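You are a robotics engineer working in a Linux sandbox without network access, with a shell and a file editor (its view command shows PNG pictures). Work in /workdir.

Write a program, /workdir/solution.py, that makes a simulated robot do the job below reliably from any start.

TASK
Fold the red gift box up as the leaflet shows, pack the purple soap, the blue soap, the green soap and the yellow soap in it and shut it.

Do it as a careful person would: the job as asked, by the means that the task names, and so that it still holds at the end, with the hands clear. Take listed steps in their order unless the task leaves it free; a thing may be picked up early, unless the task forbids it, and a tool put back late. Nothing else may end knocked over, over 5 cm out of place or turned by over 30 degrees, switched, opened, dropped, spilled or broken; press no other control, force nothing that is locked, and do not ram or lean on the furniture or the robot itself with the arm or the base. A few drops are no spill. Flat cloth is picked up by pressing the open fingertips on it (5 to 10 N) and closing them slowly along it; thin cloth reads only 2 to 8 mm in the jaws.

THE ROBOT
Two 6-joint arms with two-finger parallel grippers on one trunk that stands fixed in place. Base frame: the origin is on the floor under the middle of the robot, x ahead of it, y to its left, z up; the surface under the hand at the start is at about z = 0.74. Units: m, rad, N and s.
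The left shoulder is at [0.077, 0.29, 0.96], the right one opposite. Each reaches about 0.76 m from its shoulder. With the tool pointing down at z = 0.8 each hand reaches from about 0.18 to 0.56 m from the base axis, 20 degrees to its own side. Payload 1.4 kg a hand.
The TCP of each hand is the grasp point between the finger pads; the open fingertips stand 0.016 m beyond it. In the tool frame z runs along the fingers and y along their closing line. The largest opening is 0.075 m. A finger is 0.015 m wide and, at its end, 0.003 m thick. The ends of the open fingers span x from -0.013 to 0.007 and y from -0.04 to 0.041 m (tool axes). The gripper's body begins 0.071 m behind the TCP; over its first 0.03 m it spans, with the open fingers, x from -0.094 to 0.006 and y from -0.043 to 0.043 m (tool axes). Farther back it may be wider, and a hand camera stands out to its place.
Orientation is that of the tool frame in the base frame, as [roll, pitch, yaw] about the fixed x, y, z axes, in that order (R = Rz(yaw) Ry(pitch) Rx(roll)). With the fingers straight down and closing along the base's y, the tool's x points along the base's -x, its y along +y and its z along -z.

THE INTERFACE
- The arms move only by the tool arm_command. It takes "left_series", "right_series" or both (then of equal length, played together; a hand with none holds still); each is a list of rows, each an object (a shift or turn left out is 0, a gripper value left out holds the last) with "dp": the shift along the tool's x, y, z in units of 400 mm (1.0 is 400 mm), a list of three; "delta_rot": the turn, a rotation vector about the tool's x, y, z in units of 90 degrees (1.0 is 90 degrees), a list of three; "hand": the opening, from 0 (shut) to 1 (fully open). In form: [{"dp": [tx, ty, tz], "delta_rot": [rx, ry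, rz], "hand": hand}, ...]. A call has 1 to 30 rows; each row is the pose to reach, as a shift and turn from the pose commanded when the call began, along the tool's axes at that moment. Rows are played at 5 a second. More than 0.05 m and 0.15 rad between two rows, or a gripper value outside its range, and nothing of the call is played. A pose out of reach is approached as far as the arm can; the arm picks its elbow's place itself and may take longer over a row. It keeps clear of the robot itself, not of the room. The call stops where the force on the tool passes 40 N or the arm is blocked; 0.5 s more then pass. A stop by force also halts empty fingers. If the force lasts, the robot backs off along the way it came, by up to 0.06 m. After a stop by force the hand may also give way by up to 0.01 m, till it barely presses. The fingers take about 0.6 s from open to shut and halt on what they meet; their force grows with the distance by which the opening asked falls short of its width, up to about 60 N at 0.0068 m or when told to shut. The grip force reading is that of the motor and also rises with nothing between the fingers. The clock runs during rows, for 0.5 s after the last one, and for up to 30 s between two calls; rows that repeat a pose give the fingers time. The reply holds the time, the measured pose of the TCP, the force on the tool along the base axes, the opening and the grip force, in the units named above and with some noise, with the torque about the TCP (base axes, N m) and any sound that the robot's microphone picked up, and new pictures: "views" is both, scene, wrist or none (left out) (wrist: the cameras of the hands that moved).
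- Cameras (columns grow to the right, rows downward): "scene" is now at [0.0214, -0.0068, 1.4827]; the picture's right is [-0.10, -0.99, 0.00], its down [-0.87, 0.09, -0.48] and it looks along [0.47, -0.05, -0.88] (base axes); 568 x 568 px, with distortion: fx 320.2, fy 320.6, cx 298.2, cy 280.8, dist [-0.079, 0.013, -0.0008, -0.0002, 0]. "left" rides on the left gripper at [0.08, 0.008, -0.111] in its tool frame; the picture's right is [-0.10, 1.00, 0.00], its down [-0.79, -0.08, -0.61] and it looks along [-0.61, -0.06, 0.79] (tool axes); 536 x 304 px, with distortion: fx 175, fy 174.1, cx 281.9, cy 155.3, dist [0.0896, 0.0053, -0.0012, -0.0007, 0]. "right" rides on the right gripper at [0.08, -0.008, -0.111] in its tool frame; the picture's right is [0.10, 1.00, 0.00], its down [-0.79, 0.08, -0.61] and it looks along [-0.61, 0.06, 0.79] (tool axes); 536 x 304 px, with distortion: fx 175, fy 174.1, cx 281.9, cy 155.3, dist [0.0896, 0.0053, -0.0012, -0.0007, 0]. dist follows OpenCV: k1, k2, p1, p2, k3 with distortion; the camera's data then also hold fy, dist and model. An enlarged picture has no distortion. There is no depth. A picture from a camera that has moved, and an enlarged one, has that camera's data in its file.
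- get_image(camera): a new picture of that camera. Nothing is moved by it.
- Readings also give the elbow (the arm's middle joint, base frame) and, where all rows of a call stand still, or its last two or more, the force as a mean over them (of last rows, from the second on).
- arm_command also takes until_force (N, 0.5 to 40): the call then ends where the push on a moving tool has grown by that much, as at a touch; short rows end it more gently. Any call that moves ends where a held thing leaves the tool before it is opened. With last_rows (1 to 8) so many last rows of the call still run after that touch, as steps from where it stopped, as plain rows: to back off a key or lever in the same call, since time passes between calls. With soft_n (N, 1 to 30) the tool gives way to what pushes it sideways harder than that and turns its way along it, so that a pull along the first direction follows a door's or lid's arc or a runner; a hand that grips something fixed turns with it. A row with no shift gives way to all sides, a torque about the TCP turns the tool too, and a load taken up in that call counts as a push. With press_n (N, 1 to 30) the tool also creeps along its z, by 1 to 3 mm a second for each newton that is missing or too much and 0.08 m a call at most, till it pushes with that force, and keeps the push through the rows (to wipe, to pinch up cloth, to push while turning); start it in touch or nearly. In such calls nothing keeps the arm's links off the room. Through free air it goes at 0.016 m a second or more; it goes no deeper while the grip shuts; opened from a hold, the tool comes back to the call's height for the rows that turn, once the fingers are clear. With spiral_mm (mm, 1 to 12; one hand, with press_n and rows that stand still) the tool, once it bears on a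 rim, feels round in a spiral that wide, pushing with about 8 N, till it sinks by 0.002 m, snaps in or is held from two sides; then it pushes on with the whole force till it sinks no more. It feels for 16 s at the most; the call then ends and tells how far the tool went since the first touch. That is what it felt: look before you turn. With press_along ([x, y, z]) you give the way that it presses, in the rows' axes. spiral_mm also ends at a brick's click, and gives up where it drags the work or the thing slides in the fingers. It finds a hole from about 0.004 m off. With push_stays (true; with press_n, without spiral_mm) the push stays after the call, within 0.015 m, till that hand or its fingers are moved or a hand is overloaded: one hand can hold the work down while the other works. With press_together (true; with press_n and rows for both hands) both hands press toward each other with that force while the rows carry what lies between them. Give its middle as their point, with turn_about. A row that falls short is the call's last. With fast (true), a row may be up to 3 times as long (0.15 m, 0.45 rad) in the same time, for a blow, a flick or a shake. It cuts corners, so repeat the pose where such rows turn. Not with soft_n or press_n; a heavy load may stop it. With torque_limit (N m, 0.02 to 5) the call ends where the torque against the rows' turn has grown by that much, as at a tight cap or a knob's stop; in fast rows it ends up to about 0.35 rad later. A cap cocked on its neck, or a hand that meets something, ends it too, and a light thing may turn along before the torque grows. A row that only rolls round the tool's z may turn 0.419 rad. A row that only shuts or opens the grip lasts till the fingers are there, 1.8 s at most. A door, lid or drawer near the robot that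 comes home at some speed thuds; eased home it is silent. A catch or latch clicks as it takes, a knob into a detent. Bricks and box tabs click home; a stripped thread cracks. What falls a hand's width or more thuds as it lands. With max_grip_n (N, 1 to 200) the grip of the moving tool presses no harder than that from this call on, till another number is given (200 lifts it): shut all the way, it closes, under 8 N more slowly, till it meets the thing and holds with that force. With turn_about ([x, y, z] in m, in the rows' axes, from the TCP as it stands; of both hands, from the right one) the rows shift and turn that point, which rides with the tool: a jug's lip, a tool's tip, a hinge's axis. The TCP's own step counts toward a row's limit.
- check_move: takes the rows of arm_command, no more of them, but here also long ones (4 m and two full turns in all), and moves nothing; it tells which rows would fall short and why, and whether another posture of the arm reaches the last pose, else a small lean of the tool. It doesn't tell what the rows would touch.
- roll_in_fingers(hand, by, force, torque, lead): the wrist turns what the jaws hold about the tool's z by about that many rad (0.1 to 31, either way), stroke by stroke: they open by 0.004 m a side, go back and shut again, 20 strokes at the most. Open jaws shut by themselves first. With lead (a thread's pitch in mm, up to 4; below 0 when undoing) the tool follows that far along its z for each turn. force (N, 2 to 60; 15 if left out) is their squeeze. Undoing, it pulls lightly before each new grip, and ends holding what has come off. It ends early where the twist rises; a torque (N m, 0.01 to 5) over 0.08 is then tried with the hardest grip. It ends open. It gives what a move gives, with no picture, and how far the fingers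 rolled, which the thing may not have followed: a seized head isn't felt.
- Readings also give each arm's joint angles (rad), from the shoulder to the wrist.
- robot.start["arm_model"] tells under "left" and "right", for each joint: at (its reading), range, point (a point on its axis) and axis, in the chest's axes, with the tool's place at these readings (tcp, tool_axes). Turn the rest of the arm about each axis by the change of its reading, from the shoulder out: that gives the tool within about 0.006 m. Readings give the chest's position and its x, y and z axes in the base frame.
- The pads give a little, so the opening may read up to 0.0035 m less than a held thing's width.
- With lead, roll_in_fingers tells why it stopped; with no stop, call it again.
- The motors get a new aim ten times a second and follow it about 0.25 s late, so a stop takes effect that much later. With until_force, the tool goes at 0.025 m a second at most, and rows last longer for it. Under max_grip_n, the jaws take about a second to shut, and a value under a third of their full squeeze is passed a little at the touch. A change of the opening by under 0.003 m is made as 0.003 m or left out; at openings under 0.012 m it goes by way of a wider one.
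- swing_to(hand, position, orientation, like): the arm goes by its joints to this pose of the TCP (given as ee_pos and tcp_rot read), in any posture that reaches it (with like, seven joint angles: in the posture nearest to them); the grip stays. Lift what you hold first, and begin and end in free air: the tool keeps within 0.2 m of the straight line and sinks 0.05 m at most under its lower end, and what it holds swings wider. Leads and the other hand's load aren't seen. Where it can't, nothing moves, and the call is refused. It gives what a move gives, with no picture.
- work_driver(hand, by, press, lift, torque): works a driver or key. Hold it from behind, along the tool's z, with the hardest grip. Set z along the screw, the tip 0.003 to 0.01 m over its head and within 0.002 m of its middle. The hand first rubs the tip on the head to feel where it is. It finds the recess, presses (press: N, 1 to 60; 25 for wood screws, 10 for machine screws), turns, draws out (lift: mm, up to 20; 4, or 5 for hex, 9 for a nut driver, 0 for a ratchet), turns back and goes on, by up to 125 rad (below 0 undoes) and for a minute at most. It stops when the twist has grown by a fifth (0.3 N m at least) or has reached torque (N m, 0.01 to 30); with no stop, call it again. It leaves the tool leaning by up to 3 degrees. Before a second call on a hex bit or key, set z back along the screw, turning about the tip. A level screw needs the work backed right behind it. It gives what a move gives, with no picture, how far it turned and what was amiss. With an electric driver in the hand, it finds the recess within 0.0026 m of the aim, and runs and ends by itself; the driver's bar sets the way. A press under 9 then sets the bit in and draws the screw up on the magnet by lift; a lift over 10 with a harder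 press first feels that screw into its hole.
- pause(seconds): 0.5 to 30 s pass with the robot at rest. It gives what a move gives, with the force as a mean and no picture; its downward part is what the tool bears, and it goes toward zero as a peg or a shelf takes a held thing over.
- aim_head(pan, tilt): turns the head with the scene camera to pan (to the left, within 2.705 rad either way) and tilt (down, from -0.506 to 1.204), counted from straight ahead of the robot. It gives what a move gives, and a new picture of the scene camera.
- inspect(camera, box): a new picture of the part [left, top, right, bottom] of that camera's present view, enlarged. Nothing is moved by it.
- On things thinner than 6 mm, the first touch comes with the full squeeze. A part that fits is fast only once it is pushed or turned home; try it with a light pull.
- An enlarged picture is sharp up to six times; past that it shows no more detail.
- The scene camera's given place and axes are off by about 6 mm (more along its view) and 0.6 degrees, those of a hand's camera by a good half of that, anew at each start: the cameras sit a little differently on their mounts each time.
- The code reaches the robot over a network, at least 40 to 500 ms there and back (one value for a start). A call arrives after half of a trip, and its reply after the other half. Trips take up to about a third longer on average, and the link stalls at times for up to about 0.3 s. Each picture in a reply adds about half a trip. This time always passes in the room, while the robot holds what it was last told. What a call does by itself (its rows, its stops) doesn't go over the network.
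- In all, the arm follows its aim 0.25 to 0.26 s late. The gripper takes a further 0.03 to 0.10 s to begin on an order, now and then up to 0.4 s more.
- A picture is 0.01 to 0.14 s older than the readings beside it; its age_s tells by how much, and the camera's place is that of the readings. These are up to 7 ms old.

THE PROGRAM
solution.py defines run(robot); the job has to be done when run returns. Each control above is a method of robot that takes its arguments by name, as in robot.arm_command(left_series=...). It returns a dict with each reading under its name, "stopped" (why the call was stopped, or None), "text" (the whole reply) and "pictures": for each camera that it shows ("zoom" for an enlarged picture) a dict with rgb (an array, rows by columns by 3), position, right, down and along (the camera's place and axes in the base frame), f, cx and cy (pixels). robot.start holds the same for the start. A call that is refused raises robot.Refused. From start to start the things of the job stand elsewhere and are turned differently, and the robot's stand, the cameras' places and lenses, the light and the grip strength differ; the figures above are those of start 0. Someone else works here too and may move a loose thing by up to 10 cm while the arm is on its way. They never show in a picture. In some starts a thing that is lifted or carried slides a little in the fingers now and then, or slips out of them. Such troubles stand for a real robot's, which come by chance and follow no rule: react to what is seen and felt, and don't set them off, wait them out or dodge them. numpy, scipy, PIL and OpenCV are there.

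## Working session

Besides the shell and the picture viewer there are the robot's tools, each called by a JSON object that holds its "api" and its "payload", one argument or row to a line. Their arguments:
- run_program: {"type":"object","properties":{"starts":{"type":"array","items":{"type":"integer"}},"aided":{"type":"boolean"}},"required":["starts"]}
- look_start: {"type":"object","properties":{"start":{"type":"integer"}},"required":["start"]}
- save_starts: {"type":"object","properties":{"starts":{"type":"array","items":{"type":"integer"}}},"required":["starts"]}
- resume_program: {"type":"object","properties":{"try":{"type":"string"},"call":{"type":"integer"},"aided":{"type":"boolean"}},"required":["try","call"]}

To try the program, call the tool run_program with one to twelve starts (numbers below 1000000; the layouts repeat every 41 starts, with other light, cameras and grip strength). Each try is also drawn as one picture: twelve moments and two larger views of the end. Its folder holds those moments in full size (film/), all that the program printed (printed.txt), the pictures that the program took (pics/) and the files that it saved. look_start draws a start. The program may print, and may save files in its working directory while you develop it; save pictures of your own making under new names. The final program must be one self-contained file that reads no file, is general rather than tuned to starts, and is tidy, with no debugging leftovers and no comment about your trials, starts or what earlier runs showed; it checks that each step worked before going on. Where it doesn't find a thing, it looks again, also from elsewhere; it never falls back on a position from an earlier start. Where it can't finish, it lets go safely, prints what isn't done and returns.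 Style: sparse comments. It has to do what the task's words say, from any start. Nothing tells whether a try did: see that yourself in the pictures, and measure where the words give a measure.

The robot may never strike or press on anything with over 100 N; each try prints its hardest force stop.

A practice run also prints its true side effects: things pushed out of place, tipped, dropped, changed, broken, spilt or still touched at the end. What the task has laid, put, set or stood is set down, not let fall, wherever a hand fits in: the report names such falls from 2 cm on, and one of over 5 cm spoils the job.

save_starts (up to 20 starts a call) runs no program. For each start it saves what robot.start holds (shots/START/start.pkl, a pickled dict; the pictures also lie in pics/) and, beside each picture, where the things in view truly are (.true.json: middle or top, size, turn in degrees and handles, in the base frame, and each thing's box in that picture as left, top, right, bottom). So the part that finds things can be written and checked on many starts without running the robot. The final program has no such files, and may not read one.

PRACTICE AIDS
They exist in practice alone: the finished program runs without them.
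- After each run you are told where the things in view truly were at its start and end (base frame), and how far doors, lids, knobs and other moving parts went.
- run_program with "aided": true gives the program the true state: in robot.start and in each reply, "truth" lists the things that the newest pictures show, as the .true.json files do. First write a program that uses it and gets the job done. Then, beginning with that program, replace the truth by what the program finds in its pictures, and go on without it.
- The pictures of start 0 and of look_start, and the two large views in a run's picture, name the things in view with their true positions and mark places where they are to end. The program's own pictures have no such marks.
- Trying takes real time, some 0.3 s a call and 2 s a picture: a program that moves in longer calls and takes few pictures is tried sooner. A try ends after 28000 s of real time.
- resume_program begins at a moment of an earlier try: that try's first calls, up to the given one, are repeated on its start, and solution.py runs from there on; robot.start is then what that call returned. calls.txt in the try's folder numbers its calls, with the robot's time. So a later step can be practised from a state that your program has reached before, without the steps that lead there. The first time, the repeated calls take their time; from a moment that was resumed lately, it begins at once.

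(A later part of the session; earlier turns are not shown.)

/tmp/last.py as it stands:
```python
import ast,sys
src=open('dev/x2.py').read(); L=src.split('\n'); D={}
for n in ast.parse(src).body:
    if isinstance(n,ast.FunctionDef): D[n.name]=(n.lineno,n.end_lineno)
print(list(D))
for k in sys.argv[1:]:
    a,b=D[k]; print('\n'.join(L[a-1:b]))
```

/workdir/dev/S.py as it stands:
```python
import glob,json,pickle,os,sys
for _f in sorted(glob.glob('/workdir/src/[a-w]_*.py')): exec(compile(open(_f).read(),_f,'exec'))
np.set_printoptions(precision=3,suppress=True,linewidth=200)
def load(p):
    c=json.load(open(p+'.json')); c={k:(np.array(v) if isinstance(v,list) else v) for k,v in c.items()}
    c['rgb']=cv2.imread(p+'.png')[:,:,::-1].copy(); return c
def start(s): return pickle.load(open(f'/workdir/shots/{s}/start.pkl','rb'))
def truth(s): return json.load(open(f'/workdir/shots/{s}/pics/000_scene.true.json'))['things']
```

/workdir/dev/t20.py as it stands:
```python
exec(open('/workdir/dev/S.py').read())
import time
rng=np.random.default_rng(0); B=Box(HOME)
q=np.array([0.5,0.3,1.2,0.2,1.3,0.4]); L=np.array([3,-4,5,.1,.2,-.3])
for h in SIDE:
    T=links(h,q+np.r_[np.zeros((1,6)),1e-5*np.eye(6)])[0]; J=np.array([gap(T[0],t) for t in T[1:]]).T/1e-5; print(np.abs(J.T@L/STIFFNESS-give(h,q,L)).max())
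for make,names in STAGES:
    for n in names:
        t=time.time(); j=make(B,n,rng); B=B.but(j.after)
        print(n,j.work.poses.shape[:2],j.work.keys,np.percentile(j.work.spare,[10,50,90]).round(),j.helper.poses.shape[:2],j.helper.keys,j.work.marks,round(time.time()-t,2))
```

```bash
cd /workdir; cat dev/x0.py dev/x1.py; wc -l dev/x2.py; ls /tmp/last.py; grep -n "^def \|^class " dev/x2.py
```

```text
import pickle,base64,json
np.set_printoptions(precision=3,suppress=True,linewidth=200)
NAMES={'right side':'side+','left side':'side-','right front ear':'front ear+','left front ear':'front ear-','right back ear':'back ear+','left back ear':'back ear-','front wall':'front','wall top':'rim','inner wall':'inner','back wall':'back','lid':'lid','right lid wing':'wing+','left lid wing':'wing-','lid flap':'flap'}
class Dev(Rig):
    strict=True
    def __init__(s,robot):
        if STATE:
            for h in SIDE: robot.start.setdefault('pictures',{}).setdefault(h,dict(position=[0,0,0],right=[1,0,0],down=[0,1,0],along=[0,0,1]))
        super().__init__(robot); Dev.last=s; s.n=0; s.log=[]; s.truth={}; s.base=None
        if STATE:
            d=pickle.loads(base64.b64decode(STATE)); s.n=d['n']; s.asked=d['asked']; s.opening=d['opening']; s.extra=d['extra']
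            for h in SIDE: s.arm[h].__dict__.update(d['arm'][h])
            s.room.__dict__.update(d['room']); s.box=Box(*d['box']); s.base=d['base']
        else: s.extra={}
    def state(s): return pickle.dumps(dict(n=s.n,asked=s.asked,opening=s.opening,extra=s.extra,arm={h:s.arm[h].__dict__ for h in SIDE},room=s.room.__dict__,box=(s.box.T,s.box.angles),base=s.base))
    def mark(s,name):
        open(f'{name}.pkl','wb').write(s.state()); print('MARK',name,s.n); s.save()
    def save(s): pickle.dump(s.log,open('log.pkl','wb'))
    def call(s,name,**k):
        r=super().call(name,**k); s.n+=1
        more=[l for l in r['text'].split('\n') if not l.startswith(('left_','right_','chest','head pan','clock')) and 'joints allow' not in l and not l.startswith('stops so far')]
        if more and name=='arm_command': print('  !',s.n,' | '.join(more)[:200])
        s.log.append({'n':s.n,'name':name,**{a:b for a,b in r.items() if a not in('pictures','truth')}})
        return r
    def play(s,paths,**k):
        ok=super().play(paths,**k); s.log[-1]['asked']=dict(s.asked); s.log[-1]['state']=s.state(); s.log[-1]['where']={h:s.where(h) for h in SIDE}
        if not ok and s.strict: raise Failed('cut')
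        return ok
    def see(s,quiet=False,cam='scene',pose_too=True):
        r=s.call('get_image',camera=cam); T={t['name'][13:] or 'box':t for t in r['truth'] if t['name'].startswith('red')}
        s.pic=r['pictures'][cam]; s.truth=T
        for k,v in T.items():
            if k in NAMES: s.box.angles[NAMES[k]]=v['now']
        if 'box' in T and T['box']['tilt']<1 and pose_too:
            c=T['box']['centre']; B=lying(c[0],c[1],T['box']['yaw']*DEG); d=gap(s.box.T,B)
            if np.abs(d[:2]).max()>0.0012 or abs(d[5])>0.8*DEG or abs(d[2])>0.001 or np.abs(d[3:5]).max()>0.01: s.box.T=B
        s.log[-1]['state']=s.state()
        if not quiet: print('   ',s.n,{NAMES[k]:v['now'] for k,v in T.items() if k in NAMES and abs(v['now'])>0.7},[T['box'][k] for k in('centre','yaw','tilt')] if 'box' in T else '')
        return T
    def sh(s,h,tag=''):
        B=s.box.T; W=inv(B)@s.where(h); e=gap(s.aim(h),s.where(h)); R=B[:3,:3].T
        print(s.n,tag,h[0],(W[:3,3]*1000+[0,0,1.5]).round(1),'e',(R@e[:3]*1000).round(0),(R@e[3:]/DEG).round(0),'F',(R@s.reply[h+'_force']).round(0),'o',round(s.width(h)*1000,1))
    def zoom(s,cam,p,half):
        c=s.call('get_image',camera=cam)['pictures'][cam]; v=View(c,camera_pose(c),np.ones(3)); u=v.project(p); W,H=v.size; hh=half*H/W
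        x=np.clip(u[0],half,W-half); y=np.clip(u[1],hh,H-hh)
        return s.call('inspect',camera=cam,box=[int(x-half),int(y-hh),int(x+half),int(y+hh)])['pictures']['zoom']
    def park(s,h):
        P=np.array([[x,SIDE[h]*y,z] for x in(0.15,0.2,0.25,0.3) for y in(0.3,0.38,0.46) for z in(0.95,1.0,1.05)])
        T=pose(P,frame(-UP,-unit((P-[0.06,0.3*SIDE[h],0])*[1,1,0]))); m=np.minimum(s.merit(h,T,JAWS),25)+30*np.abs(P[:,1]); s.travel(h,T[np.argmax(m)])
    def calibrate(s,h,n):
        arm=s.arm[h]; N=1500; rng=s.rng
        p=np.array([s.box.point(*x) for x in rng.uniform([-100,-170,50],[130,200,150],(N,3))]); a=rng.uniform(0,6.3,N); t=rng.uniform(0,0.9,N); y=rng.uniform(0,6.3,N)
        T=pose(p,frame(np.c_[np.sin(t)*np.cos(a),np.sin(t)*np.sin(a),-np.cos(t)],np.c_[np.cos(y),np.sin(y),0*y])); T=T[s.merit(h,T,JAWS)>18]
        pic=s.look(h); v=View(pic,None); rim=placed(stacked(s.box),RIM_PANEL,RIM_POINTS); keep=[]
        for X in T:
            u=v.project(rim,X@arm.mount); keep.append((v.inside(u)&~((u[:,1]>130)&(abs(u[:,0]-280)<140))).mean())
        T=T[np.array(keep)>0.4]; Q=arm.solve(T)[0]; ch=[int(np.argmin(np.abs(Q-s.posture(h)).max(1)))]
        while len(ch)<n: ch.append(int(np.argmax(np.min([np.linalg.norm((Q-Q[i])*[2,2,1,1,1,0.6],axis=1) for i in ch],0))))
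        while ch:
            i=min(ch,key=lambda i:np.abs(Q[i]-s.posture(h)).max()); ch.remove(i); s.travel(h,T[i],JAWS); s.learn(h)
        print(h,(arm.errors[:6]/DEG).round(1),(arm.errors[6:9]*1000).round(1),(arm.errors[12:]*1000).round(1))
    def learn(s,h,keep=True):
        arm=s.arm[h]; pic=s.look(h); rd=arm.read(s.reply); v=View(pic,arm.camera(rd),s.extra['white'][h])
        C,doubt,m,n=fit_camera(v,s.box,s.balls(),1.0 if len(arm.views)<2 else 0.4); d=gap(v.T@inv(arm.mount),C@inv(arm.mount))
        print('  ',h[0],m,n,(s.box.T[:3,:3].T@d[:3]*1000).round(1),(s.box.T[:3,:3].T@d[3:]/DEG).round(1))
        if keep and m>0.7*n and m>50: arm.learn(rd,C)
        return d
    def begin(s,n=7):
        st=s.robot.start; c=st['pictures']['scene']; v=View(c,camera_pose(c)); s.box=Box(np.eye(4)); s.extra['white']={h:View(st['pictures'][h],None).white for h in SIDE}; s.extra['white']['scene']=v.white
        b=[t for t in st['truth'] if t['name']=='red gift box'][0]; s.box.T=lying(*b['centre'][:2],b['yaw']*DEG)
        v.T=fit_camera(v,s.box,s.balls(),0.4)[0]; s.room.edge=find_edge(v,s.balls())
        s.room.leaflet=[(s.room.edge@pose([0.343,0,0],turn([0,34*DEG,0]))@pose([0.1,0,0.165]),np.array([0.1,0.6,0.165]))]
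        for i,t in enumerate(t for t in st['truth'] if t['name']=='soap'): s.room.soaps[i]=pose(t['centre'],turn([0,0,t['yaw']*DEG]))
        for h in SIDE: s.park(h)
        for h in SIDE: s.calibrate(h,n); s.park(h)
def tool(p,z,x): return pose(p,frame(np.asarray(z,float),np.asarray(x,float)))

def guarded(f):
    def g(robot):
        try: f(robot)
        except Failed as e: print('FAILED',e)
        finally:
            if Dev.last: Dev.last.save()
    return g
Dev.last=None
def straddle(B,name,inset,lean,w,k,along=0,up=0):
    F=B.but({name:0}).frames()[name]; o,u=F[:3,0],F[:3,2]; f=lean*DEG
    z=-(u*np.cos(f)+o*np.sin(f)); c=o*np.cos(f)-u*np.sin(f)
    p=apply(F,[-inset*MM,along*MM,(1.5+up+3*max(0,-np.sin(f)))*MM])
    return tool(p+c*w*MM/2,z,k*F[:3,1]),p
def push(b,h,T,p,F,M=(0,0,0)):
    return b.loaded(h,T,F,np.cross(p-T[:3,3],F)+M)
def tipvec(th,L,inset): th=th*DEG; return np.array([inset+L*np.cos(th)+1.5*np.sin(th),L*np.sin(th)-1.5*np.cos(th)-1.5])
def stroke(b,h,k,name,d,inset=12,L=48.2,grip=17,P=30,along=0,a0=None,watch=False,fresh=False):
    B=b.box; a0=B.angles[name] if a0 is None else a0; ax=B.frames()[name][:3,1]; v0=tipvec(a0,L,inset); w=v0[0]
    l0=2
    T,p=straddle(B,name,inset,l0,w+8,k,along); over=shifted(T,(v0[1]*MM+0.015)*UP)
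    if fresh: b.travel(h,over,(w+8)*MM)
    else: b.play({h:[(over,(w+8)*MM)]})
    mid=p+0.5*(T[:3,3]-p); T1,p=straddle(B,name,inset,l0,w,k,along)
    b.play({h:[shifted(T,0.008*UP),shifted(T,0.003*UP),shifted(T,0.003*UP)]+[push(b,h,T,mid,-f*UP) for f in(8,18,P)]})
    b.play({h:[(push(b,h,T1,mid,-P*UP),max(0,w-(14 if a0<3 else 30))*MM)]*10},max_grip_n=grip); b.sh(h,'shut %.0f %.0f'%(w,b.reply[h+'_grip_force']))
    w=b.width(h)*1000; n=int(d/6)+1; path=[]
    for l in np.linspace(l0,l0-d,n+1)[1:]:
        T,p=straddle(B,name,inset,l,w,k,along); path.append(push(b,h,T,p,-P*UP,-ax*min(0.35,0.025*(l0-l))))
    b.play({h:path}); b.sh(h,'turned %.0f'%b.reply[h+'_grip_force'])
    if watch: b.see(pose_too=False)
    l=min(l0,l+15); T,p=straddle(B,name,inset,l,b.width(h)*1000,k,along); b.move(h,push(b,h,T,p,-P*UP),step=0.02); b.sh(h,'back')
    if watch: b.see(pose_too=False)
    T2,p=straddle(B,name,inset,l0,75,k,along,up=2)
    b.play({h:[(shifted(T,0.002*UP),b.width(h)+0.008)]*3+[(shifted(T,0.012*UP),JAWS),shifted(T2,0.03*UP)]},max_grip_n=200); b.sh(h,'up'); b.see()
def squeeze(b,h,k,name,goal,L=48.2,P=12,along=0,grip=40):
    B=b.box; a0=B.angles[name]; ax=B.frames()[name][:3,1]; inset=7; v0=tipvec(a0,L,inset); w=v0[0]
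    T,p=straddle(B,name,inset,0,w+12,k,along,up=1); over=shifted(T,(v0[1]*MM+0.012)*UP); b.play({h:[(over,(w+12)*MM)]})
    path=[shifted(T,0.008*UP),T,push(b,h,T,p,-P*UP)]
    for x in np.linspace(w,3,8):
        T,p=straddle(B,name,3,0,x,k,along,up=1); path.append((push(b,h,T,p,-P*UP),max(0,x-6)*MM))
    b.play({h:path+path[-1:]*3},max_grip_n=200); b.sh(h,'squeezed %.0f'%b.reply[h+'_grip_force']); b.see(pose_too=False)
    for l in(-8,-16,-22):
        T,p=straddle(B,name,1.5,l,3,k,along,up=1); b.play({h:[push(b,h,T,p,-P*UP,-ax*0.35)]}); b.sh(h,l); b.see(pose_too=False)
    T2,p=straddle(B,name,1.5,0,3,k,along,up=4)
    b.play({h:[(T,0.02),T2,T2,shifted(T2,0.03*UP),shifted(T2,0.06*UP)]}); b.see()
def pick(b,name,along=0,leans=(2,-15,-30)):
    opts=[(round(min(b.merit(h,np.array([straddle(b.box,name,12,l,66,k,along,2)[0] for l in leans]),0.066,touching=True)),1),h,k) for h in SIDE for k in(1,-1)]
    print(name,opts); return max(opts)[1:]
def pinch(B,name,a,r,k,along=0):
    F=B.but({name:a}).frames()[name]; return tool(apply(F,[r*MM,along*MM,0]),-F[:3,0],k*F[:3,1])
def scoop(b,h,k,name,a,r=18,L=48.2,along=0):
    B=b.box; a0=B.angles[name]; F=B.frames()[name]; ax=F[:3,1]
    T=pinch(B,name,a,r,k,along); z=T[:3,2]; c=np.cross(ax,z); c*=-np.sign(c[2])
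    edge=apply(F,[L*MM,along*MM,-1.5*MM]); top=apply(F,[r*MM,along*MM,1.5*MM])
    depth=(top-edge)@z; outer=edge+c*5*MM+z*depth
    floor=B.but({name:0}).frames()[name][2,3]-1.5*MM+4*MM
    if outer[2]<floor: outer=outer-z*(floor-outer[2])/-z[2]
    w=(outer-top)@c+8*MM; T0=pose(outer-c*w/2,T[:3,:3]); print('scoop w',w,'depth',(outer-edge)@z,b.merit(h,T0[None],w,touching=True))
    b.travel(h,backed(T0,depth+0.012),w); b.move(h,T0,step=0.01,rest=1); b.sh(h,'in')
    path=between(T0,T,0.003); n=len(path)
    b.play({h:[(b.loaded(h,X,-4*UP,-ax*0.6*(i+1)/n),max(0,w-(w+0.01)*(i+1)/n)) for i,X in enumerate(path)]},max_grip_n=200); b.move(h,b.aim(h),0,rest=2); b.sh(h,'scooped %.0f'%b.reply[h+'_grip_force']); b.see(pose_too=False)
def leaning(rng,N,most):
    a=rng.uniform(0,6.3,N); t=most*DEG*np.sqrt(rng.uniform(0,1,N)); y=rng.uniform(0,6.3,N)
    return frame(np.c_[np.sin(t)*np.cos(a),np.sin(t)*np.sin(a),-np.cos(t)],np.c_[np.cos(y),np.sin(y),0*y])
def find_pin(b,h,path,boxes,lo=(-60,-60),hi=(60,60),N=4000,most=50):
    o=OTHER[h]; B=b.box; rng=b.rng
    P=apply(B.T,MM*np.c_[rng.uniform(lo,hi,(N,2)),np.full(N,1.5)]); R=leaning(rng,N,most)
    T=pose(P+UP*(0.007*np.abs(R[:,2,0])+0.003*np.abs(R[:,2,1]))[:,None],R)
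    m=b.merit(h,T,0,other=None,touching=True); T,m=T[m>3],m[m>3]
    for X,w in path[::max(1,len(path)//6)]+path[-1:]:
        m=np.minimum(m,apart(spheres(h,b.arm[h].solve(T)[0],0),RADII,spheres(o,b.arm[o].solve(X)[0],w),RADII)/MM-8); T,m=T[m>0],m[m>0]
    for X in boxes: m=np.minimum(m,b.merit(h,T,0,box=X,other=None,touching=True))
    if not len(m): return None,-9
    i=np.argmax(np.minimum(m,20)-8*T[:,2,2]); return T[i],m[i]
def pin(b,h,T,P=22):
    b.travel(h,shifted(T,0.03*UP),0); b.play({h:[shifted(T,0.01*UP),shifted(T,0.003*UP)]+[b.loaded(h,T,-f*UP) for f in(5,12,P)]}); b.sh(h,'pin')
def unpin(b,h,T): b.play({h:[b.loaded(h,T,-8*UP),T,shifted(T,0.03*UP),shifted(T,0.07*UP)]})
def fork(B,name,lean,d,w,k,L,along=0,root=None):
    F=B.frames()[name]; ax=F[:3,1]; o=np.cross(ax,UP); f=lean*DEG
    z=-(UP*np.cos(f)+o*np.sin(f)); c=o*np.cos(f)-UP*np.sin(f)
    edge=apply(F,[L*MM,along*MM,-1.5*MM]); on_edge=F[:3,0]@c>0
    tip=edge+d*MM*(z if on_edge else -F[:3,0])
    return tool(tip-c*w*MM/2,z,k*ax),(edge if on_edge else tip)
def sweep_path(B,name,angles,leans,d,ws,k,L,along=0):
    return [(fork(B.but({name:a}),name,l,d,w,k,L,along),w*MM,B.but({name:a})) for a,l,w in zip(angles,leans,ws)]
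def moment(b,h,F): return (np.array(b.reply[h+'_wrist_torque'])+np.cross(np.array(b.reply[h+'_ee_pos'])-F[:3,3],b.reply[h+'_force']))@F[:3,1]
def sweep_side(b,name,goal=170,M=0.25):
    B=b.box; a0=B.angles[name]; A=np.arange(a0,goal+1,(goal-a0)/16); d=min(12,48*np.sin(a0*DEG)-3); best=[]
    for h in SIDE:
        for k in(1,-1):
            for l0,l1 in((20,0),(10,0),(20,20),(10,-15),(3,-15)):
              for along in(-30,0,30):
                S=sweep_path(B,name,A,np.interp(A,[60,goal],[l0,l1]),d,np.interp(A,[a0,80],[60,30]),k,48.2,along)
                m=min(b.merit(h,s[0][0][None],s[1],box=s[2],other=None,touching=True,without=[name])[0] for s in S[::4]); best.append((min(m,15)+l0/5,h,k,l0,l1,along,S))
    best.sort(key=lambda x:-x[0])
    for m,h,k,l0,l1,along,S in best[:12]:
        Tp,mp=find_pin(b,OTHER[h],[(s[0][0],s[1]) for s in S],[s[2] for s in S[::4]]); print(m,h,k,l0,l1,along,mp)
        if mp>5: break
    o=OTHER[h]; b.park(h); pin(b,o,Tp); T0=S[0][0][0]; out=np.cross(B.frames()[name][:3,1],UP)
    b.travel(h,shifted(T0,0.035*UP+0.008*out),S[0][1]); b.move(h,shifted(T0,0.006*out),step=0.01,rest=1); b.sh(h,'in')
    rows=[]
    for (T,p),w,X in S:
        F=X.frames()[name]; a=X.angles[name]; r=np.linalg.norm(np.cross(p-F[:3,3],F[:3,1])); Fp=M/r*min(1,(a-a0)/20)
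        f=Fp*F[:3,2]-np.interp(a,[30,70],[6,1])*F[:3,0]
        rows.append(((push(b,h,T,p,f),w),b.loaded(o,Tp,-22*UP-f*[0.7,0.7,0])))
    for i in range(0,len(rows),3):
        b.play({h:[r[0] for r in rows[i:i+3]],o:[r[1] for r in rows[i:i+3]]}); j=min(i+2,len(rows)-1); b.sh(h,'%.0f M %.2f'%(A[j],moment(b,h,B.frames()[name]))); b.see(pose_too=False)
    b.play({h:[(s[0][0],s[1]) for s in S[::-1] if s[2].angles[name]>70][::2],o:[b.loaded(o,Tp,-22*UP)]*20}); b.move(h,shifted(b.aim(h),0.04*UP)); b.see(pose_too=False)
    b.park(h); unpin(b,o,Tp); b.park(o); b.see()
def drag(b,h,D):
    B=b.box; R=leaning(b.rng,300,10); T=pose(B.point(0,0,3),R); m=np.minimum(b.merit(h,shifted(T,0.003*UP),0,touching=True),b.merit(h,shifted(T,D+0.003*UP),0,touching=True)); T=T[np.argmax(m)]
    pin(b,h,T,10); b.play({h:[b.loaded(h,X,-10*UP+4*unit(D)) for X in between(T,shifted(T,D),0.015)]}); unpin(b,h,shifted(T,D)); b.see()
643 dev/x2.py
/tmp/last.py
3:def fingers(w,which=0):
5:def touch(F,name,T,w,which=0):
9:def score(b,h,S,without,every=3):
16:def choose(b,cands,without,lo=(-65,-60),hi=(65,60),show=3):
26:def drive(b,h,S,Tp,P=20,chunk=3,watch=True,**k):
31:def flap_steps(B,name,goal,l0,l1,k,along,L,M=0.25):
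38:def sweep(b,name,goal,L=48.2,lo=(-65,-60),hi=(65,60),watch=True):
47:def ear(b,name,goal=150,M=0.06,r=42,watch=True):
66:def upright(B,name,lean,tilt,k):
69:def roll_steps(B,lean,tilt,k,along=0,r=32):
78:def roll(b):
85:def lift_steps(B,name,goal,l0,l1,tilt,k,along,L,N=14,M=0.27,edge0=0):
97:def lift(b,name,goal,L=48.2,lo=(-65,-60),hi=(65,60),watch=True,N=14,leans=((15,0),(8,0),(8,-15))):
107:def chain_steps(B,names,key,l0,l1,tilt,k,along,L,N,M):
120:def chain(b,names,key,L,lo=(-65,-60),hi=(65,60),chunk=3,N=14,M=0.27,leans=((15,0),(8,0),(8,-15)),alongs=(-15,0,15),nback=4,P=22,hold=False):
130:def roll_steps(B,lean,tilt,k,along=0,r=34):
139:def show(s,quiet=False,**k):
144:def lever(b,names,key,L,lo,hi,chunk=3,N=12,M=0.27,leans=((15,0),(8,0),(8,-15)),alongs=(0,),nback=4,P=22,first=None):
160:def side(b,name):
164:def ear_steps(B,name,A,k,tilts,r=32,depth=16,side=86,w=0.004):
170:def ear2(b,name,goal=150,watch=True):
178:def ear(b,name,goal=150,M=0.07,r=44,watch=True):
196:def front(b):
199:def roll_steps(B,lean,tilt,k,along=0,r=34):
208:def why(b,h,T,w,X,without):
212:def front(b):
217:def tab(b,tag=''):
219:def back_ear(b,name,goal=150,M=0.07,r=44):
231:def lidflap(b,name,goal=165):
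236:def solo_steps(B,name,L,k,along,most,goal,P=22,M=0.28,room=67):
254:def solo(b,name,L,goal,al=0,watch=True):
279:def solo_steps(B,name,L,k,along,most,goal,P=22,room=67):
300:def solo_steps(B,name,L,k,along,most,goal,P=22,room=67):
323:def lidflap(b,name,goal=172):
328:def pack(b,i,x,y):
339:def lid_steps(B,l0,l1,k,along=0,N=6):
350:def shut(b):
364:def pinch_lift(b,h,k,Tp,top=35):
370:def lid_steps(B,l0,l1,k,along=0):
380:def shut(b):
391:def show(s,quiet=False,**k):
396:def soaps_now(b):
399:def pack(b,i,x,y):
413:def lid_steps(B,l0,l1,k,along=0,N=6):
428:def see_back(b):
434:def shut(b):
451:def wing_steps(B,name,k,lean0,lean1,top=88,y=195):
458:def over_steps(B,l0,l1,k,along=0):
467:def shut(b):
481:def lid_fork(B,an,lean,k,d,w,along=0):
486:def pass1(B,k,N=5):
493:def pass2(B,k,lean=48):
498:def shut(b):
513:def pass2(B,k):
518:def pass3(B,k):
525:def shut(b):
547:def see_back(b):
553:def wedge(B,k,A):
562:def fork_shut(B,k):
570:def pass1(B,k,N=5,lean=30):
577:def raise_back(b):
593:def wedge(B,k,A):
602:def fork_at(B,an,k,f1,M,w=72,s=None,lean=None):
608:def tuck_at(B,lid,flap,k,F,lean=45,r=23):
610:def close(b):
626:def fork_on(B,an,k,s,lean,N,w=72):
629:def tuck(b,ko):
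636:def tuck(b,ko):
```

```bash
cd /workdir; sed -n 391,412p dev/x2.py; sed -n 144,163p dev/x2.py; sed -n 212,235p dev/x2.py; sed -n 547,643p dev/x2.py; cat dev/p20.py; python dev/t20.py
```

```text
def show(s,quiet=False,**k):
    T=Dev.see0(s,True,**k)
    if not quiet: print('      ',s.n,' '.join('%s %.0f'%(n.replace('front ear','fe').replace('back ear','be'),s.box.angles[n]) for n in CREASES if abs(s.box.angles[n])>0.7 and not(s.box.angles['rim']>80 and n[:4] in('fron','rim','inne','side'))),[T['box'][k] for k in('centre','yaw','tilt')] if 'box' in T else '',s.reply.get('sounds',''))
    return T
Dev.see=show
def soaps_now(b):
    r=b.call('get_image',camera='scene'); b.room.soaps={i:pose(t['centre'],turn([0,0,t['yaw']*DEG])) for i,t in enumerate(t for t in r['truth'] if t['name']=='soap')}
    return [i for i,T in b.room.soaps.items() if np.abs(apply(inv(b.box.T),T[:3,3])[:2]).max()>0.09]
def pack(b,i,x,y):
    S=b.room.soaps[i]; B=b.box; goal=pose(B.point(x,y,3+10.5),B.T[:3,:3]); C=[]
    for h in SIDE:
        for flip in(0,np.pi):
            for f2 in(0,np.pi):
                for tilt in np.arange(-50,51,10):
                    G=pose(R=turn([0,0,flip]))@pose([0,0,-0.006+0.007*abs(np.sin(tilt*DEG))],turn([0,tilt*DEG,0])@np.diag([-1.,1,-1])); A=S@G; Z=goal@pose(R=turn([0,0,f2]))@G
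                    m=min(b.merit(h,A[None],0.066,without=[i],touching=True)[0],b.merit(h,Z[None],0.054,without=[i],touching=True)[0]); C.append((min(m,8)-abs(tilt)/20,h,tilt,A,Z))
    m,h,tilt,A,Z=max(C,key=lambda c:c[0]); print('soap',i,round(m,1),h,tilt)
    del b.room.soaps[i]; b.travel(h,shifted(A,0.05*UP),0.068); b.move(h,A,step=0.015,rest=1); b.play({h:[(A,0.0)]*4}); print('grip',b.reply[h+'_grip_force'])
    for f in(lambda:b.move(h,shifted(A,0.06*UP)),lambda:b.travel(h,shifted(Z,0.06*UP)),lambda:b.move(h,shifted(Z,0.001*UP),step=0.02,rest=1)):
        f()
        if b.width(h)<0.04: print('LOST'); b.move(h,shifted(b.aim(h),0.05*UP)); b.park(h); return False
    b.play({h:[(Z,0.054)]*4+[shifted(Z,0.04*UP),shifted(Z,0.08*UP)]}); b.room.soaps[i]=goal; b.park(h); return True
def lever(b,names,key,L,lo,hi,chunk=3,N=12,M=0.27,leans=((15,0),(8,0),(8,-15)),alongs=(0,),nback=4,P=22,first=None):
    B=b.box; name=names[-1]
    C=[(l0/5,h,(k,l0,l1,0,al),chain_steps(B,names,key(B),l0,l1,0,k,al,L,N,M)) for h in SIDE for k in(1,-1) for l0,l1 in leans for al in alongs]
    tags={id(c[3]):c[2] for c in C}
    h,S,Tp=choose(b,C,names,lo,hi); o=OTHER[h]; b.park(h); pin(b,o,Tp,P); k,l0,l1,t,al=tags[id(S)]; b.travel(h,shifted(S[0][0],0.035*UP),S[0][1])
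    for i in range(4):
        S=chain_steps(b.box,names,key(b.box),l0,l1,0,k,al,L,N,M); T0=S[0][0]; a0=sum(b.box.angles[n] for n in names)
        b.play({h:[shifted(T0,0.012*UP+0.003*B.frames()[name][:3,0]),shifted(T0,0.004*UP)]+[push(b,h,shifted(T0,-0.002*UP),S[0][3],S[0][4])]*2}); b.sh(h,'in')
        dz=(b.where(h)-T0)[2,3]; S=[(shifted(s[0],dz*UP),)+s[1:] for s in S]
        if a0>4.5 or not first: break
        drive(b,h,S[1:first],Tp,P=P,chunk=30); back=[S[first-2][0],S[first-3][0],shifted(T0,0.012*UP+0.006*B.frames()[name][:3,0])]
        b.play({h:back,o:[b.loaded(o,Tp,-P*UP)]*3}); b.see(pose_too=False)
    drive(b,h,S[1:10],Tp,P=P,chunk=9); drive(b,h,S[10:],Tp,P=P,chunk=chunk)
    back=[(s[0],s[1]) for s in S[::-1]][:nback]
    b.play({h:back,o:[b.loaded(o,Tp,-20*UP)]*len(back)}); b.move(h,shifted(b.aim(h),0.05*UP)); b.see(pose_too=False)
    b.park(h); unpin(b,o,Tp); b.park(o); b.see()
def side(b,name):
    def key(B):
        a0=B.angles[name]; return [(a,) for a in [a0+a for a in(0,2,5,9,14,20,27,35)]+[a for a in(45,58,72,86,100,114,127,138,147,155,161) if a>a0+40]]
    lever(b,[name],key,48.2,(-70,-22),(70,22),N=13,M=lambda a:np.interp(a,[130,145,160],[0.3,0.55,0.75]),nback=7,leans=((15,0),(8,0),(3,-10)),first=10)
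def front(b):
    def key(B):
        K=np.array([(0,0,0),(1,1,1),(2,2,2),(4,4,4),(8,8,7),(12,13,10),(18,20,12),(27,26,12),(40,32,11),(55,36,10),(70,38,10),(82,38,10)],float); K0=np.array([B.angles[n] for n in('front','rim','inner')])
        return [tuple(k) for k in K+K0*np.linspace(1,0,len(K))[:,None]]
    lever(b,['front','rim','inner'],key,44.6,(-25,20),(25,70),N=8,M=0.14,nback=4,first=9)
def tab(b,tag=''):
    b.see(quiet=True,pose_too=False); A=b.box.angles; F=Box(np.eye(4),A).frames()['inner']; print('   ',b.n,tag,[A[n] for n in('front','rim','inner')],'tab',(apply(F,[0.0476,0,0])[1:]*1000).round(1))
def back_ear(b,name,goal=150,M=0.07,r=44):
    B=b.box; a0=B.angles[name]; C=[]; states=[]; A=np.linspace(a0,goal,15); up=np.sign(B.frames()[name][:3,1]@UP)
    for a in A: X=B.but({name:a}); states.append((X,X.frames()[name],M*min(1,(a-a0)/20)))
    for R in leaning(b.rng,80,35):
        S=[]
        for X,F,m in states:
            T,p=touch(F,name,pose(apply(F,[r*MM,up*6*MM,0]),R),0); S.append((T,0,X,p,m/(r*MM)*F[:3,2]))
        C+=[(10*(-R[2,2]-1),h,np.round(R[:,2],1).tolist(),S) for h in SIDE]
    h,S,Tp=choose(b,C,[name]); o=OTHER[h]; b.park(h); pin(b,o,Tp,12); T0=shifted(S[0][0],-0.008*states[0][1][:3,2])
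    b.travel(h,shifted(T0,0.04*UP),0); b.move(h,T0,step=0.015,rest=1)
    drive(b,h,S,Tp,P=12,chunk=15)
    b.play({h:[S[-2][0],S[-3][0],S[-4][0],shifted(S[-5][0],0.015*UP),shifted(S[-6][0],0.05*UP)]}); b.park(h); unpin(b,o,Tp); b.park(o); b.see()
def lidflap(b,name,goal=165):
    def key(B):
        a0=B.angles[name]; return [(a,) for a in [a0+a for a in(0,2,5,9,14,20,27,35)]+[a for a in(45,58,72,86,100,114,127,140,152,165,175) if a0+40<a<=goal]]
    lo,hi=((-70,208),(70,252)) if name!='flap' else((-22,140),(22,220)); al=0 if name=='flap' else 14*np.sign(FLAT[name][1,1])
    lever(b,[name],key,38.8 if name=='flap' else 40,lo,hi,N=14,M=0.27,nback=7,leans=((15,0),(8,0),(3,-10)),first=10,alongs=(al,),chunk=4)
def see_back(b):
    b.see(quiet=True); L=b.truth.get('lid')
    if 'back wall' not in b.truth and L:
        z=L['centre'][2]-0.7415; l=b.box.angles['lid']*DEG; y=apply(inv(b.box.T),L['centre'])[1]-0.0865
        b.box.angles['back']=(np.arctan2(z,y)-np.arctan2(0.0816*np.sin(l),0.048+0.0816*np.cos(l)))/DEG
    print('    ',b.n,[round(float(b.box.angles[k])) for k in('back','lid','flap','wing+','wing-')],[b.truth['box'][k] for k in('centre','yaw','tilt')] if 'box' in b.truth else '')
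def wedge(B,k,A):
    S=[]; a0=B.angles['back']
    for a in A:
        X=B.but({'back':a}); F=X.frames()['back']; lean=np.interp(a,[44,90],[57,45]); R=upright(B,'back',lean,0,k)
        c=apply(F,[0.0495,0,-1.5*MM]); zc=c[2]-TABLE
        if a<44: p=c-B.T[:3,1]*max(0,zc-0.006)/np.tan(44*DEG); p[2]=TABLE+0.004; n=unit(UP*0.7-B.T[:3,1]*0.7); arm=0.048*np.cos((44-a)*DEG)
        else: r=np.interp(a,[44,70],[20,34])*MM; p=apply(F,[r,0,-0.004]); n=F[:3,2]; arm=max(r,0.034)
        S.append((pose(p,R),0,X,p,n*0.3/arm*min(1,(a-a0)/(14 if a0<20 else 90-a0))))
    return S
def fork_shut(B,k):
    S=[]; X=B.but({'back':90}); p=apply(X.frames()['back'],[0.028,0,-0.003])
    for lean,w in((48,0),(52,20),(54,40),(54,60),(52,72),(46,72),(40,72),(34,72),(28,72),(23,72),(19,72),(17,72)):
        R=upright(B,'back',lean,0,k); c=R[:,1]*np.sign(R[:,1]@UP); q=p+c*(w+3)*MM; d=apply(inv(B.T),q)-[0,0.0865,0.0495]
        lid=max(B.angles['lid'],90-np.arctan2(d[2],-d[1])/DEG) if w>50 else B.angles['lid']; Y=X.but({'lid':lid}); g=np.interp(lid,[B.angles['lid'],90],[0,5])
        f1=-B.T[:3,1]*7; f2=g*Y.frames()['lid'][:3,2]; T=pose(p+c*w*MM/2,R)
        S.append((T,w*MM,Y,T[:3,3],f1+f2,np.cross(p-T[:3,3],f1)+np.cross(q-T[:3,3],f2)))
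    return S
def pass1(B,k,N=5,lean=30):
    S=[]
    for n,an in enumerate([(0,0)]*4+[(2,2),(5,5),(9,9),(13,14),(15,21),(16,29),(16,37),(17,45),(17,52)]):
        T,w,X,p,F=lid_fork(B,an,lean,k,0,0.066); f=0.25/0.18*min(1,sum(an)/14)*F[:3,2]-N*F[:3,0]
        if n<4: f=-UP*[5,5,5,2][n]-F[:3,0]*[0,0.5,1.1,1.1][n]*N
        S.append((shifted(T,0.005*F[:3,0]*(n==0)),w,X,p,f))
    return S
def raise_back(b):
    h='right'; o='left'; k=-1; W=['lid','flap','wing+','wing-','back']; B=b.box; Y=B.T[:3,1]
    S=pass2(B.but({'lid':19}),k)[:-1]; V=wedge(B.but({'lid':44}),k,[8,12,17,24,32,40,48,58,68])
    Tp,mp=find_pin(b,o,[(s[0],s[1]) for s in S+V],[S[-1][2],V[-1][2]],(-25,-50),(25,40),most=60); print('pin',mp,Tp[:3,2])
    pin(b,o,Tp,14); S=pass1(B,k); T0=shifted(S[0][0],0.003*Y); b.travel(h,shifted(T0,0.06*UP+0.03*Y),S[0][1])
    b.play({h:[shifted(T0,0.03*UP+0.02*Y),shifted(T0,0.012*UP+0.008*Y),shifted(T0,0.004*UP+0.003*Y),T0]})
    for j0,j1 in((1,9),(9,11),(11,13)): drive(b,h,S[j0:j1],Tp,P=14,chunk=30,watch=False); see_back(b)
    b.play({h:[s[0] for s in S[:-6:-1]]+[shifted(S[-5][0],0.04*Y+0.03*UP),shifted(S[-5][0],0.06*Y+0.06*UP)]}); see_back(b)
    S=pass2(b.box,k)[:-1]; T0=shifted(S[0][0],0.008*Y); b.travel(h,shifted(backed(T0,0.06),0.02*Y),S[0][1]); b.move(h,T0,step=0.02)
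    for j in range(0,len(S),3): drive(b,h,S[j:j+3],Tp,P=14,watch=False); see_back(b)
    b.play({h:[s[0] for s in S[:3:-1]]+[shifted(S[4][0],0.03*Y+0.03*UP),shifted(S[4][0],0.04*Y+0.08*UP)]}); see_back(b); b.mark('upright')
    S=wedge(b.box,k,[b.box.angles['back'],12,17,24,32,40,48,58,68])
    T0=shifted(S[0][0],0.03*Y+0.008*UP); b.travel(h,shifted(T0,0.06*Y+0.02*UP),0); b.move(h,T0,step=0.02); b.move(h,shifted(S[0][0],0.008*Y),rest=1); b.sh(h,'in'); see_back(b)
    for j in range(0,len(S),2): drive(b,h,S[j:j+2],Tp,P=24,watch=False); b.sh(h,j); see_back(b)
    b.play({h:[S[-2][0],S[-3][0],shifted(S[-4][0],0.02*Y+0.005*UP),shifted(S[-4][0],0.05*Y+0.015*UP)],o:[b.loaded(o,Tp,-15*UP)]*4}); see_back(b)
    unpin(b,o,Tp); b.mark('raised')
def wedge(B,k,A):
    S=[]; a0=B.angles['back']
    for a in A:
        X=B.but({'back':a}); F=X.frames()['back']; lean=np.interp(a,[44,90],[57,45]); R=upright(B,'back',lean,0,k)
        c=apply(F,[0.0495,0,-1.5*MM]); zc=c[2]-TABLE
        if a<44: d=min(8*MM,max(0,zc-0.006)); p=c-B.T[:3,1]*d-UP*(d+0.002); p[2]=max(p[2],TABLE+0.004); n=unit(UP-B.T[:3,1]*np.interp(a,[10,24,44],[1,0.5,1])); arm=0.048*(n@F[:3,2])
        else: r=np.interp(a,[44,70],[38,36])*MM; p=apply(F,[r,0,-0.004]); n=F[:3,2]; arm=r
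        S.append((pose(p,R),0,X,p,n*(np.interp(a,[24,45],[0.45,0.28]) if a0<20 else 0.28)/arm*min(1,(a-a0)/(14 if a0<20 else 90-a0))))
    return S
def fork_at(B,an,k,f1,M,w=72,s=None,lean=None):
    X=B.but(zip(('back','lid'),an)); F=X.frames(); p=apply(F['back'],[0.026,0,-0.0025])
    Q=apply(F['lid'],np.c_[np.arange(30,120)*MM,np.zeros(90),np.full(90,-0.003)]); i=np.argmin(np.abs(np.linalg.norm(Q-p,axis=1)-(w+3)*MM)); q=Q[i]; c=unit(q-p)
    R=upright(B,'back',np.arcsin(c[2])/DEG if lean is None else lean,0,k); c=R[:,1]*np.sign(R[:,1]@c); T=pose(q-c*(w/2+3)*MM,R); p=q-c*(w+3)*MM
    f1=-B.T[:3,1]*f1; f2=M/((30+i)*MM)*F['lid'][:3,2]
    return T,w*MM,X,f1+f2,np.cross(p-T[:3,3],f1)+np.cross(q-T[:3,3],f2)
def tuck_at(B,lid,flap,k,F,lean=45,r=23):
    X=B.but({'back':90,'lid':lid,'flap':flap}); G=X.frames()['flap']; p=apply(G,[r*MM,0,-0.004]); return pose(p,upright(B,'front',lean,0,k)),F*X.frames()['lid'][:3,0]*-1
def close(b):
    h='right'; o='left'; k=-1; B=b.box.but(); Y=B.T[:3,1]; b0,l0,f0=(B.angles[n] for n in('back','lid','flap'))
    ko=max((1,-1),key=lambda k:min(b.merit(o,np.array([pose(B.point(0,-92,26),upright(B,'front',40,0,k)),tuck_at(B,66,f0,k,0)[0],tuck_at(B,80,105,k,0)[0]]),0,touching=True,other=None)))
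    Tq=pose(B.point(0,-92,34),upright(B,'front',40,0,ko)); b.move(o,shifted(Tq,-0.015*Y),0); b.move(o,Tq,step=0.015,rest=1)
    S=[fork_on(B,an,k,s,l,N) for an,s,l,N in(((b0,l0),22,48,0),((60,l0),22,48,2),((70,l0),22,48,3),((80,l0),22,48,3.5),((89,l0+2),24,48,4),((90,52),36,48,3),((90,54),48,48,2.5),((90,56),60,48,2.5))]
    S+=[fork_at(B,(90,l),k,f,M) for l,f,M in((58,1,0.14),(62,2,0.16),(66,2,0.2))]
    b.travel(h,shifted(S[0][0],0.04*Y+0.01*UP),S[0][1]); b.move(h,S[0][0],step=0.015)
    for j in range(0,len(S),2):
        b.play({h:[(b.loaded(h,s[0],s[3],s[4]),s[1]) for s in S[j:j+2]],o:[b.loaded(o,Tq,-s[3]*[1,1,0]*0.8) for s in S[j:j+2]]}); b.sh(h,j); see_back(b)
    b.mark('ajar'); A=lambda lid,f,M:(lambda s:b.loaded(h,s[0],s[3],s[4]))(fork_at(B,(90,lid),k,f,M))
    T0=tuck_at(B,66,f0,ko,0)[0]; b.play({o:[Tq,shifted(Tq,-0.025*Y),shifted(T0,-0.025*Y),shifted(T0,-0.008*Y)],h:[A(66,0,0.2)]*4}); see_back(b)
    for lid,flap,F in((66,f0,1),(66,(f0+110)/2,5),(67,110,9),(72,110,9),(77,108,9),(81,105,8)):
        T,f=tuck_at(B,lid,flap,ko,F); b.play({o:[b.loaded(o,T,f-UP*(lid>70))],h:[A(lid,F,0.15)]}); b.sh(o,(lid,flap)); see_back(b)
    b.play({o:[shifted(T,-0.004*Y+0.003*UP),shifted(T,-0.03*Y+0.01*UP)],h:[A(81,2,0.25),A(81,0,0.25)]}); see_back(b); b.mark('tucked')
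    b.play({h:[A(85,0,0.4),A(90,0,0.5),A(90,0,0.6),A(90,0,0.6)]}); see_back(b)
    T=fork_at(B,(90,90),k,0,0)[0]; b.play({h:[T,shifted(T,0.01*Y+0.01*UP),shifted(T,0.02*Y+0.05*UP),shifted(T,0.04*Y+0.1*UP)]}); see_back(b); b.call('pause',seconds=20); see_back(b)
def fork_on(B,an,k,s,lean,N,w=72):
    X=B.but(zip(('back','lid'),an)); F=X.frames()['lid']; q=apply(F,[s*MM,0,-0.003]); R=upright(B,'back',lean,0,k); c=R[:,1]*np.sign(R[:,1]@UP); T=pose(q-c*(w/2+3)*MM,R); f=N*(F[:3,2]+0.3*F[:3,0]*(an[0]>85))
    return T,w*MM,X,f,np.cross(q-T[:3,3],f)
def tuck(b,ko):
    h='right'; o='left'; k=-1; B=b.box.but(); Y=B.T[:3,1]; f0=B.angles['flap']; A=lambda lid,f,M:(lambda s:b.loaded(h,s[0],s[3],s[4]))(fork_at(B,(90,lid),k,f,M))
    for lid,flap,F in((68,f0,0.5),(68,(f0+110)/2,1.5),(69,110,2.5),(73,110,2.5),(77,108,2.5),(81,105,2.5)):
        T,f=tuck_at(B,lid,flap,ko,F); b.play({o:[b.loaded(o,T,f-UP*(lid>70))],h:[A(lid-2,F+1.5,0.15)]}); b.sh(o,(lid,flap)); b.sh(h); see_back(b)
    b.play({o:[shifted(T,-0.004*Y+0.003*UP),shifted(T,-0.03*Y+0.01*UP)],h:[A(81,2,0.25),A(81,1,0.25)]}); see_back(b); b.mark('tucked')
    b.play({h:[A(85,0,0.3),A(90,0,0.4),A(90,0,0.5),A(90,0,0.5)]}); see_back(b)
    T=fork_at(B,(90,90),k,0,0)[0]; b.play({h:[T,shifted(T,0.01*Y+0.01*UP),shifted(T,0.02*Y+0.05*UP),shifted(T,0.04*Y+0.1*UP)]}); see_back(b); b.call('pause',seconds=20); see_back(b)
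def tuck(b,ko):
    h='right'; o='left'; k=-1; B=b.box.but(); Y=B.T[:3,1]; A=lambda lid,f,M:(lambda s:b.loaded(h,s[0],s[3],s[4]))(fork_at(B,(90,lid),k,f,M))
    H=lambda y,z,F=0:b.loaded(o,pose(B.point(0,y,z),upright(B,'front',35,0,ko)),F*Y)
    b.play({o:[H(-110,58),H(-110,56),H(-95,55),H(-85,55,1),H(-76,55,2),H(-76,55,2)],h:[A(66,f,0.15) for f in(0,0,0,1,2,2)]}); b.sh(o,'horn'); b.sh(h); see_back(b)
    for lid,M in((72,0.2),(78,0.25),(84,0.3),(88,0.35)): b.play({h:[A(lid,2,M)]}); b.sh(o,lid); b.sh(h); see_back(b)
    b.play({o:[H(-85,57),H(-110,65)],h:[A(88,1,0.35),A(88,1,0.35)]}); see_back(b); b.mark('tucked')
    b.play({h:[A(90,0,0.4),A(90,0,0.5),A(90,0,0.6)]}); see_back(b)
    T=fork_at(B,(90,90),k,0,0)[0]; b.play({h:[T,shifted(T,0.01*Y+0.01*UP),shifted(T,0.02*Y+0.05*UP),shifted(T,0.04*Y+0.1*UP)]}); see_back(b); b.call('pause',seconds=20); see_back(b)
def run(robot):
    b=Dev(robot); see_back(b); tuck(b,np.sign(b.aim('left')[:3,0]@b.box.frames()['front'][:3,1]))
3.062553778979127e-07
1.3290912692295875e-07
side+ (144, 48) [np.int64(0), np.int64(39), np.int64(22), np.int64(34), np.int64(47)] [20. 52. 63.] (450, 48) [np.int64(0), np.int64(27)] {'table': [5, 21], 'deepest': [40]} 0.12
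side- (144, 48) [np.int64(0), np.int64(39), np.int64(22), np.int64(34), np.int64(47)] [20. 52. 63.] (450, 48) [np.int64(0), np.int64(27)] {'table': [5, 21], 'deepest': [40]} 0.09
front ear+ (37, 26) [np.int64(0), np.int64(19), np.int64(11), np.int64(25), np.int64(7)] [ 6. 48. 67.] (450, 26) [np.int64(0), np.int64(0)] {} 0.37
front ear- (34, 26) [np.int64(0), np.int64(19), np.int64(11), np.int64(25), np.int64(6)] [12. 34. 62.] (450, 26) [np.int64(0), np.int64(0)] {} 0.35
front (144, 39) [np.int64(3), np.int64(34), np.int64(38), np.int64(28), np.int64(31)] [18. 52. 63.] (450, 39) [np.int64(0), np.int64(6)] {'table': [5, 20], 'deepest': [34]} 0.08
inner (120, 18) [np.int64(0), np.int64(9), np.int64(3), np.int64(4), np.int64(2)] [18. 86. 99.] (450, 18) [np.int64(0), np.int64(0)] {'latch': [13]} 0.07
back ear+ (209, 26) [np.int64(0), np.int64(19), np.int64(10), np.int64(25), np.int64(6)] [23. 42. 59.] (438, 26) [np.int64(0), np.int64(0)] {} 0.12
back ear- (172, 26) [np.int64(0), np.int64(18), np.int64(9), np.int64(25), np.int64(6)] [24. 42. 59.] (417, 26) [np.int64(0), np.int64(0)] {} 0.12
wing+ (135, 50) [np.int64(11), np.int64(41), np.int64(49), np.int64(0), np.int64(46)] [18. 54. 63.] (450, 50) [np.int64(0), np.int64(6)] {'table': [5, 21], 'deepest': [42]} 0.11
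wing- (135, 50) [np.int64(11), np.int64(41), np.int64(49), np.int64(0), np.int64(46)] [18. 54. 63.] (450, 50) [np.int64(0), np.int64(6)] {'table': [5, 21], 'deepest': [42]} 0.09
flap (114, 42) [np.int64(6), np.int64(41), np.int64(36), np.int64(14), np.int64(33)] [16. 54. 63.] (450, 42) [np.int64(0), np.int64(27)] {'table': [5, 21], 'deepest': [37]} 0.08
back (94, 30) [np.int64(0), np.int64(20), np.int64(29), np.int64(16), np.int64(12)] [20. 47. 57.] (119, 30) [np.int64(0), np.int64(0)] {'table': [6]} 0.05
lid (40, 34) [np.int64(0), np.int64(29), np.int64(8), np.int64(33), np.int64(2)] [12. 37. 61.] (335, 34) [np.int64(8), np.int64(28), np.int64(20), np.int64(15)] {'ajar': [14]} 0.07
```

View /workdir/start0/pics/000_scene.png

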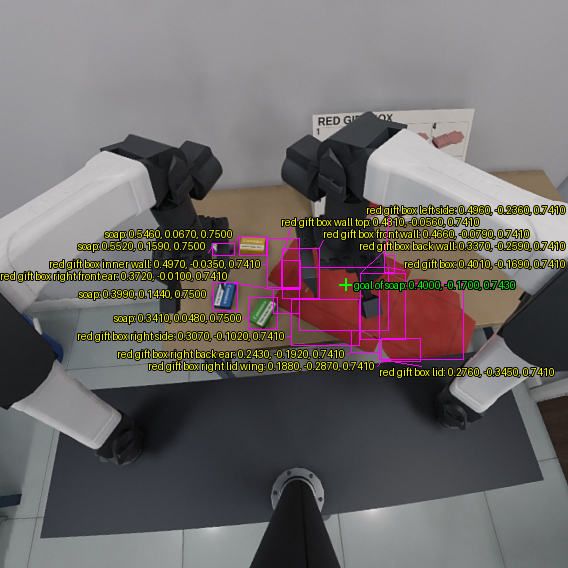

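```bash
cd /workdir; python dev/lay.py all; ls pics | head -50
```

```text
m.png
```

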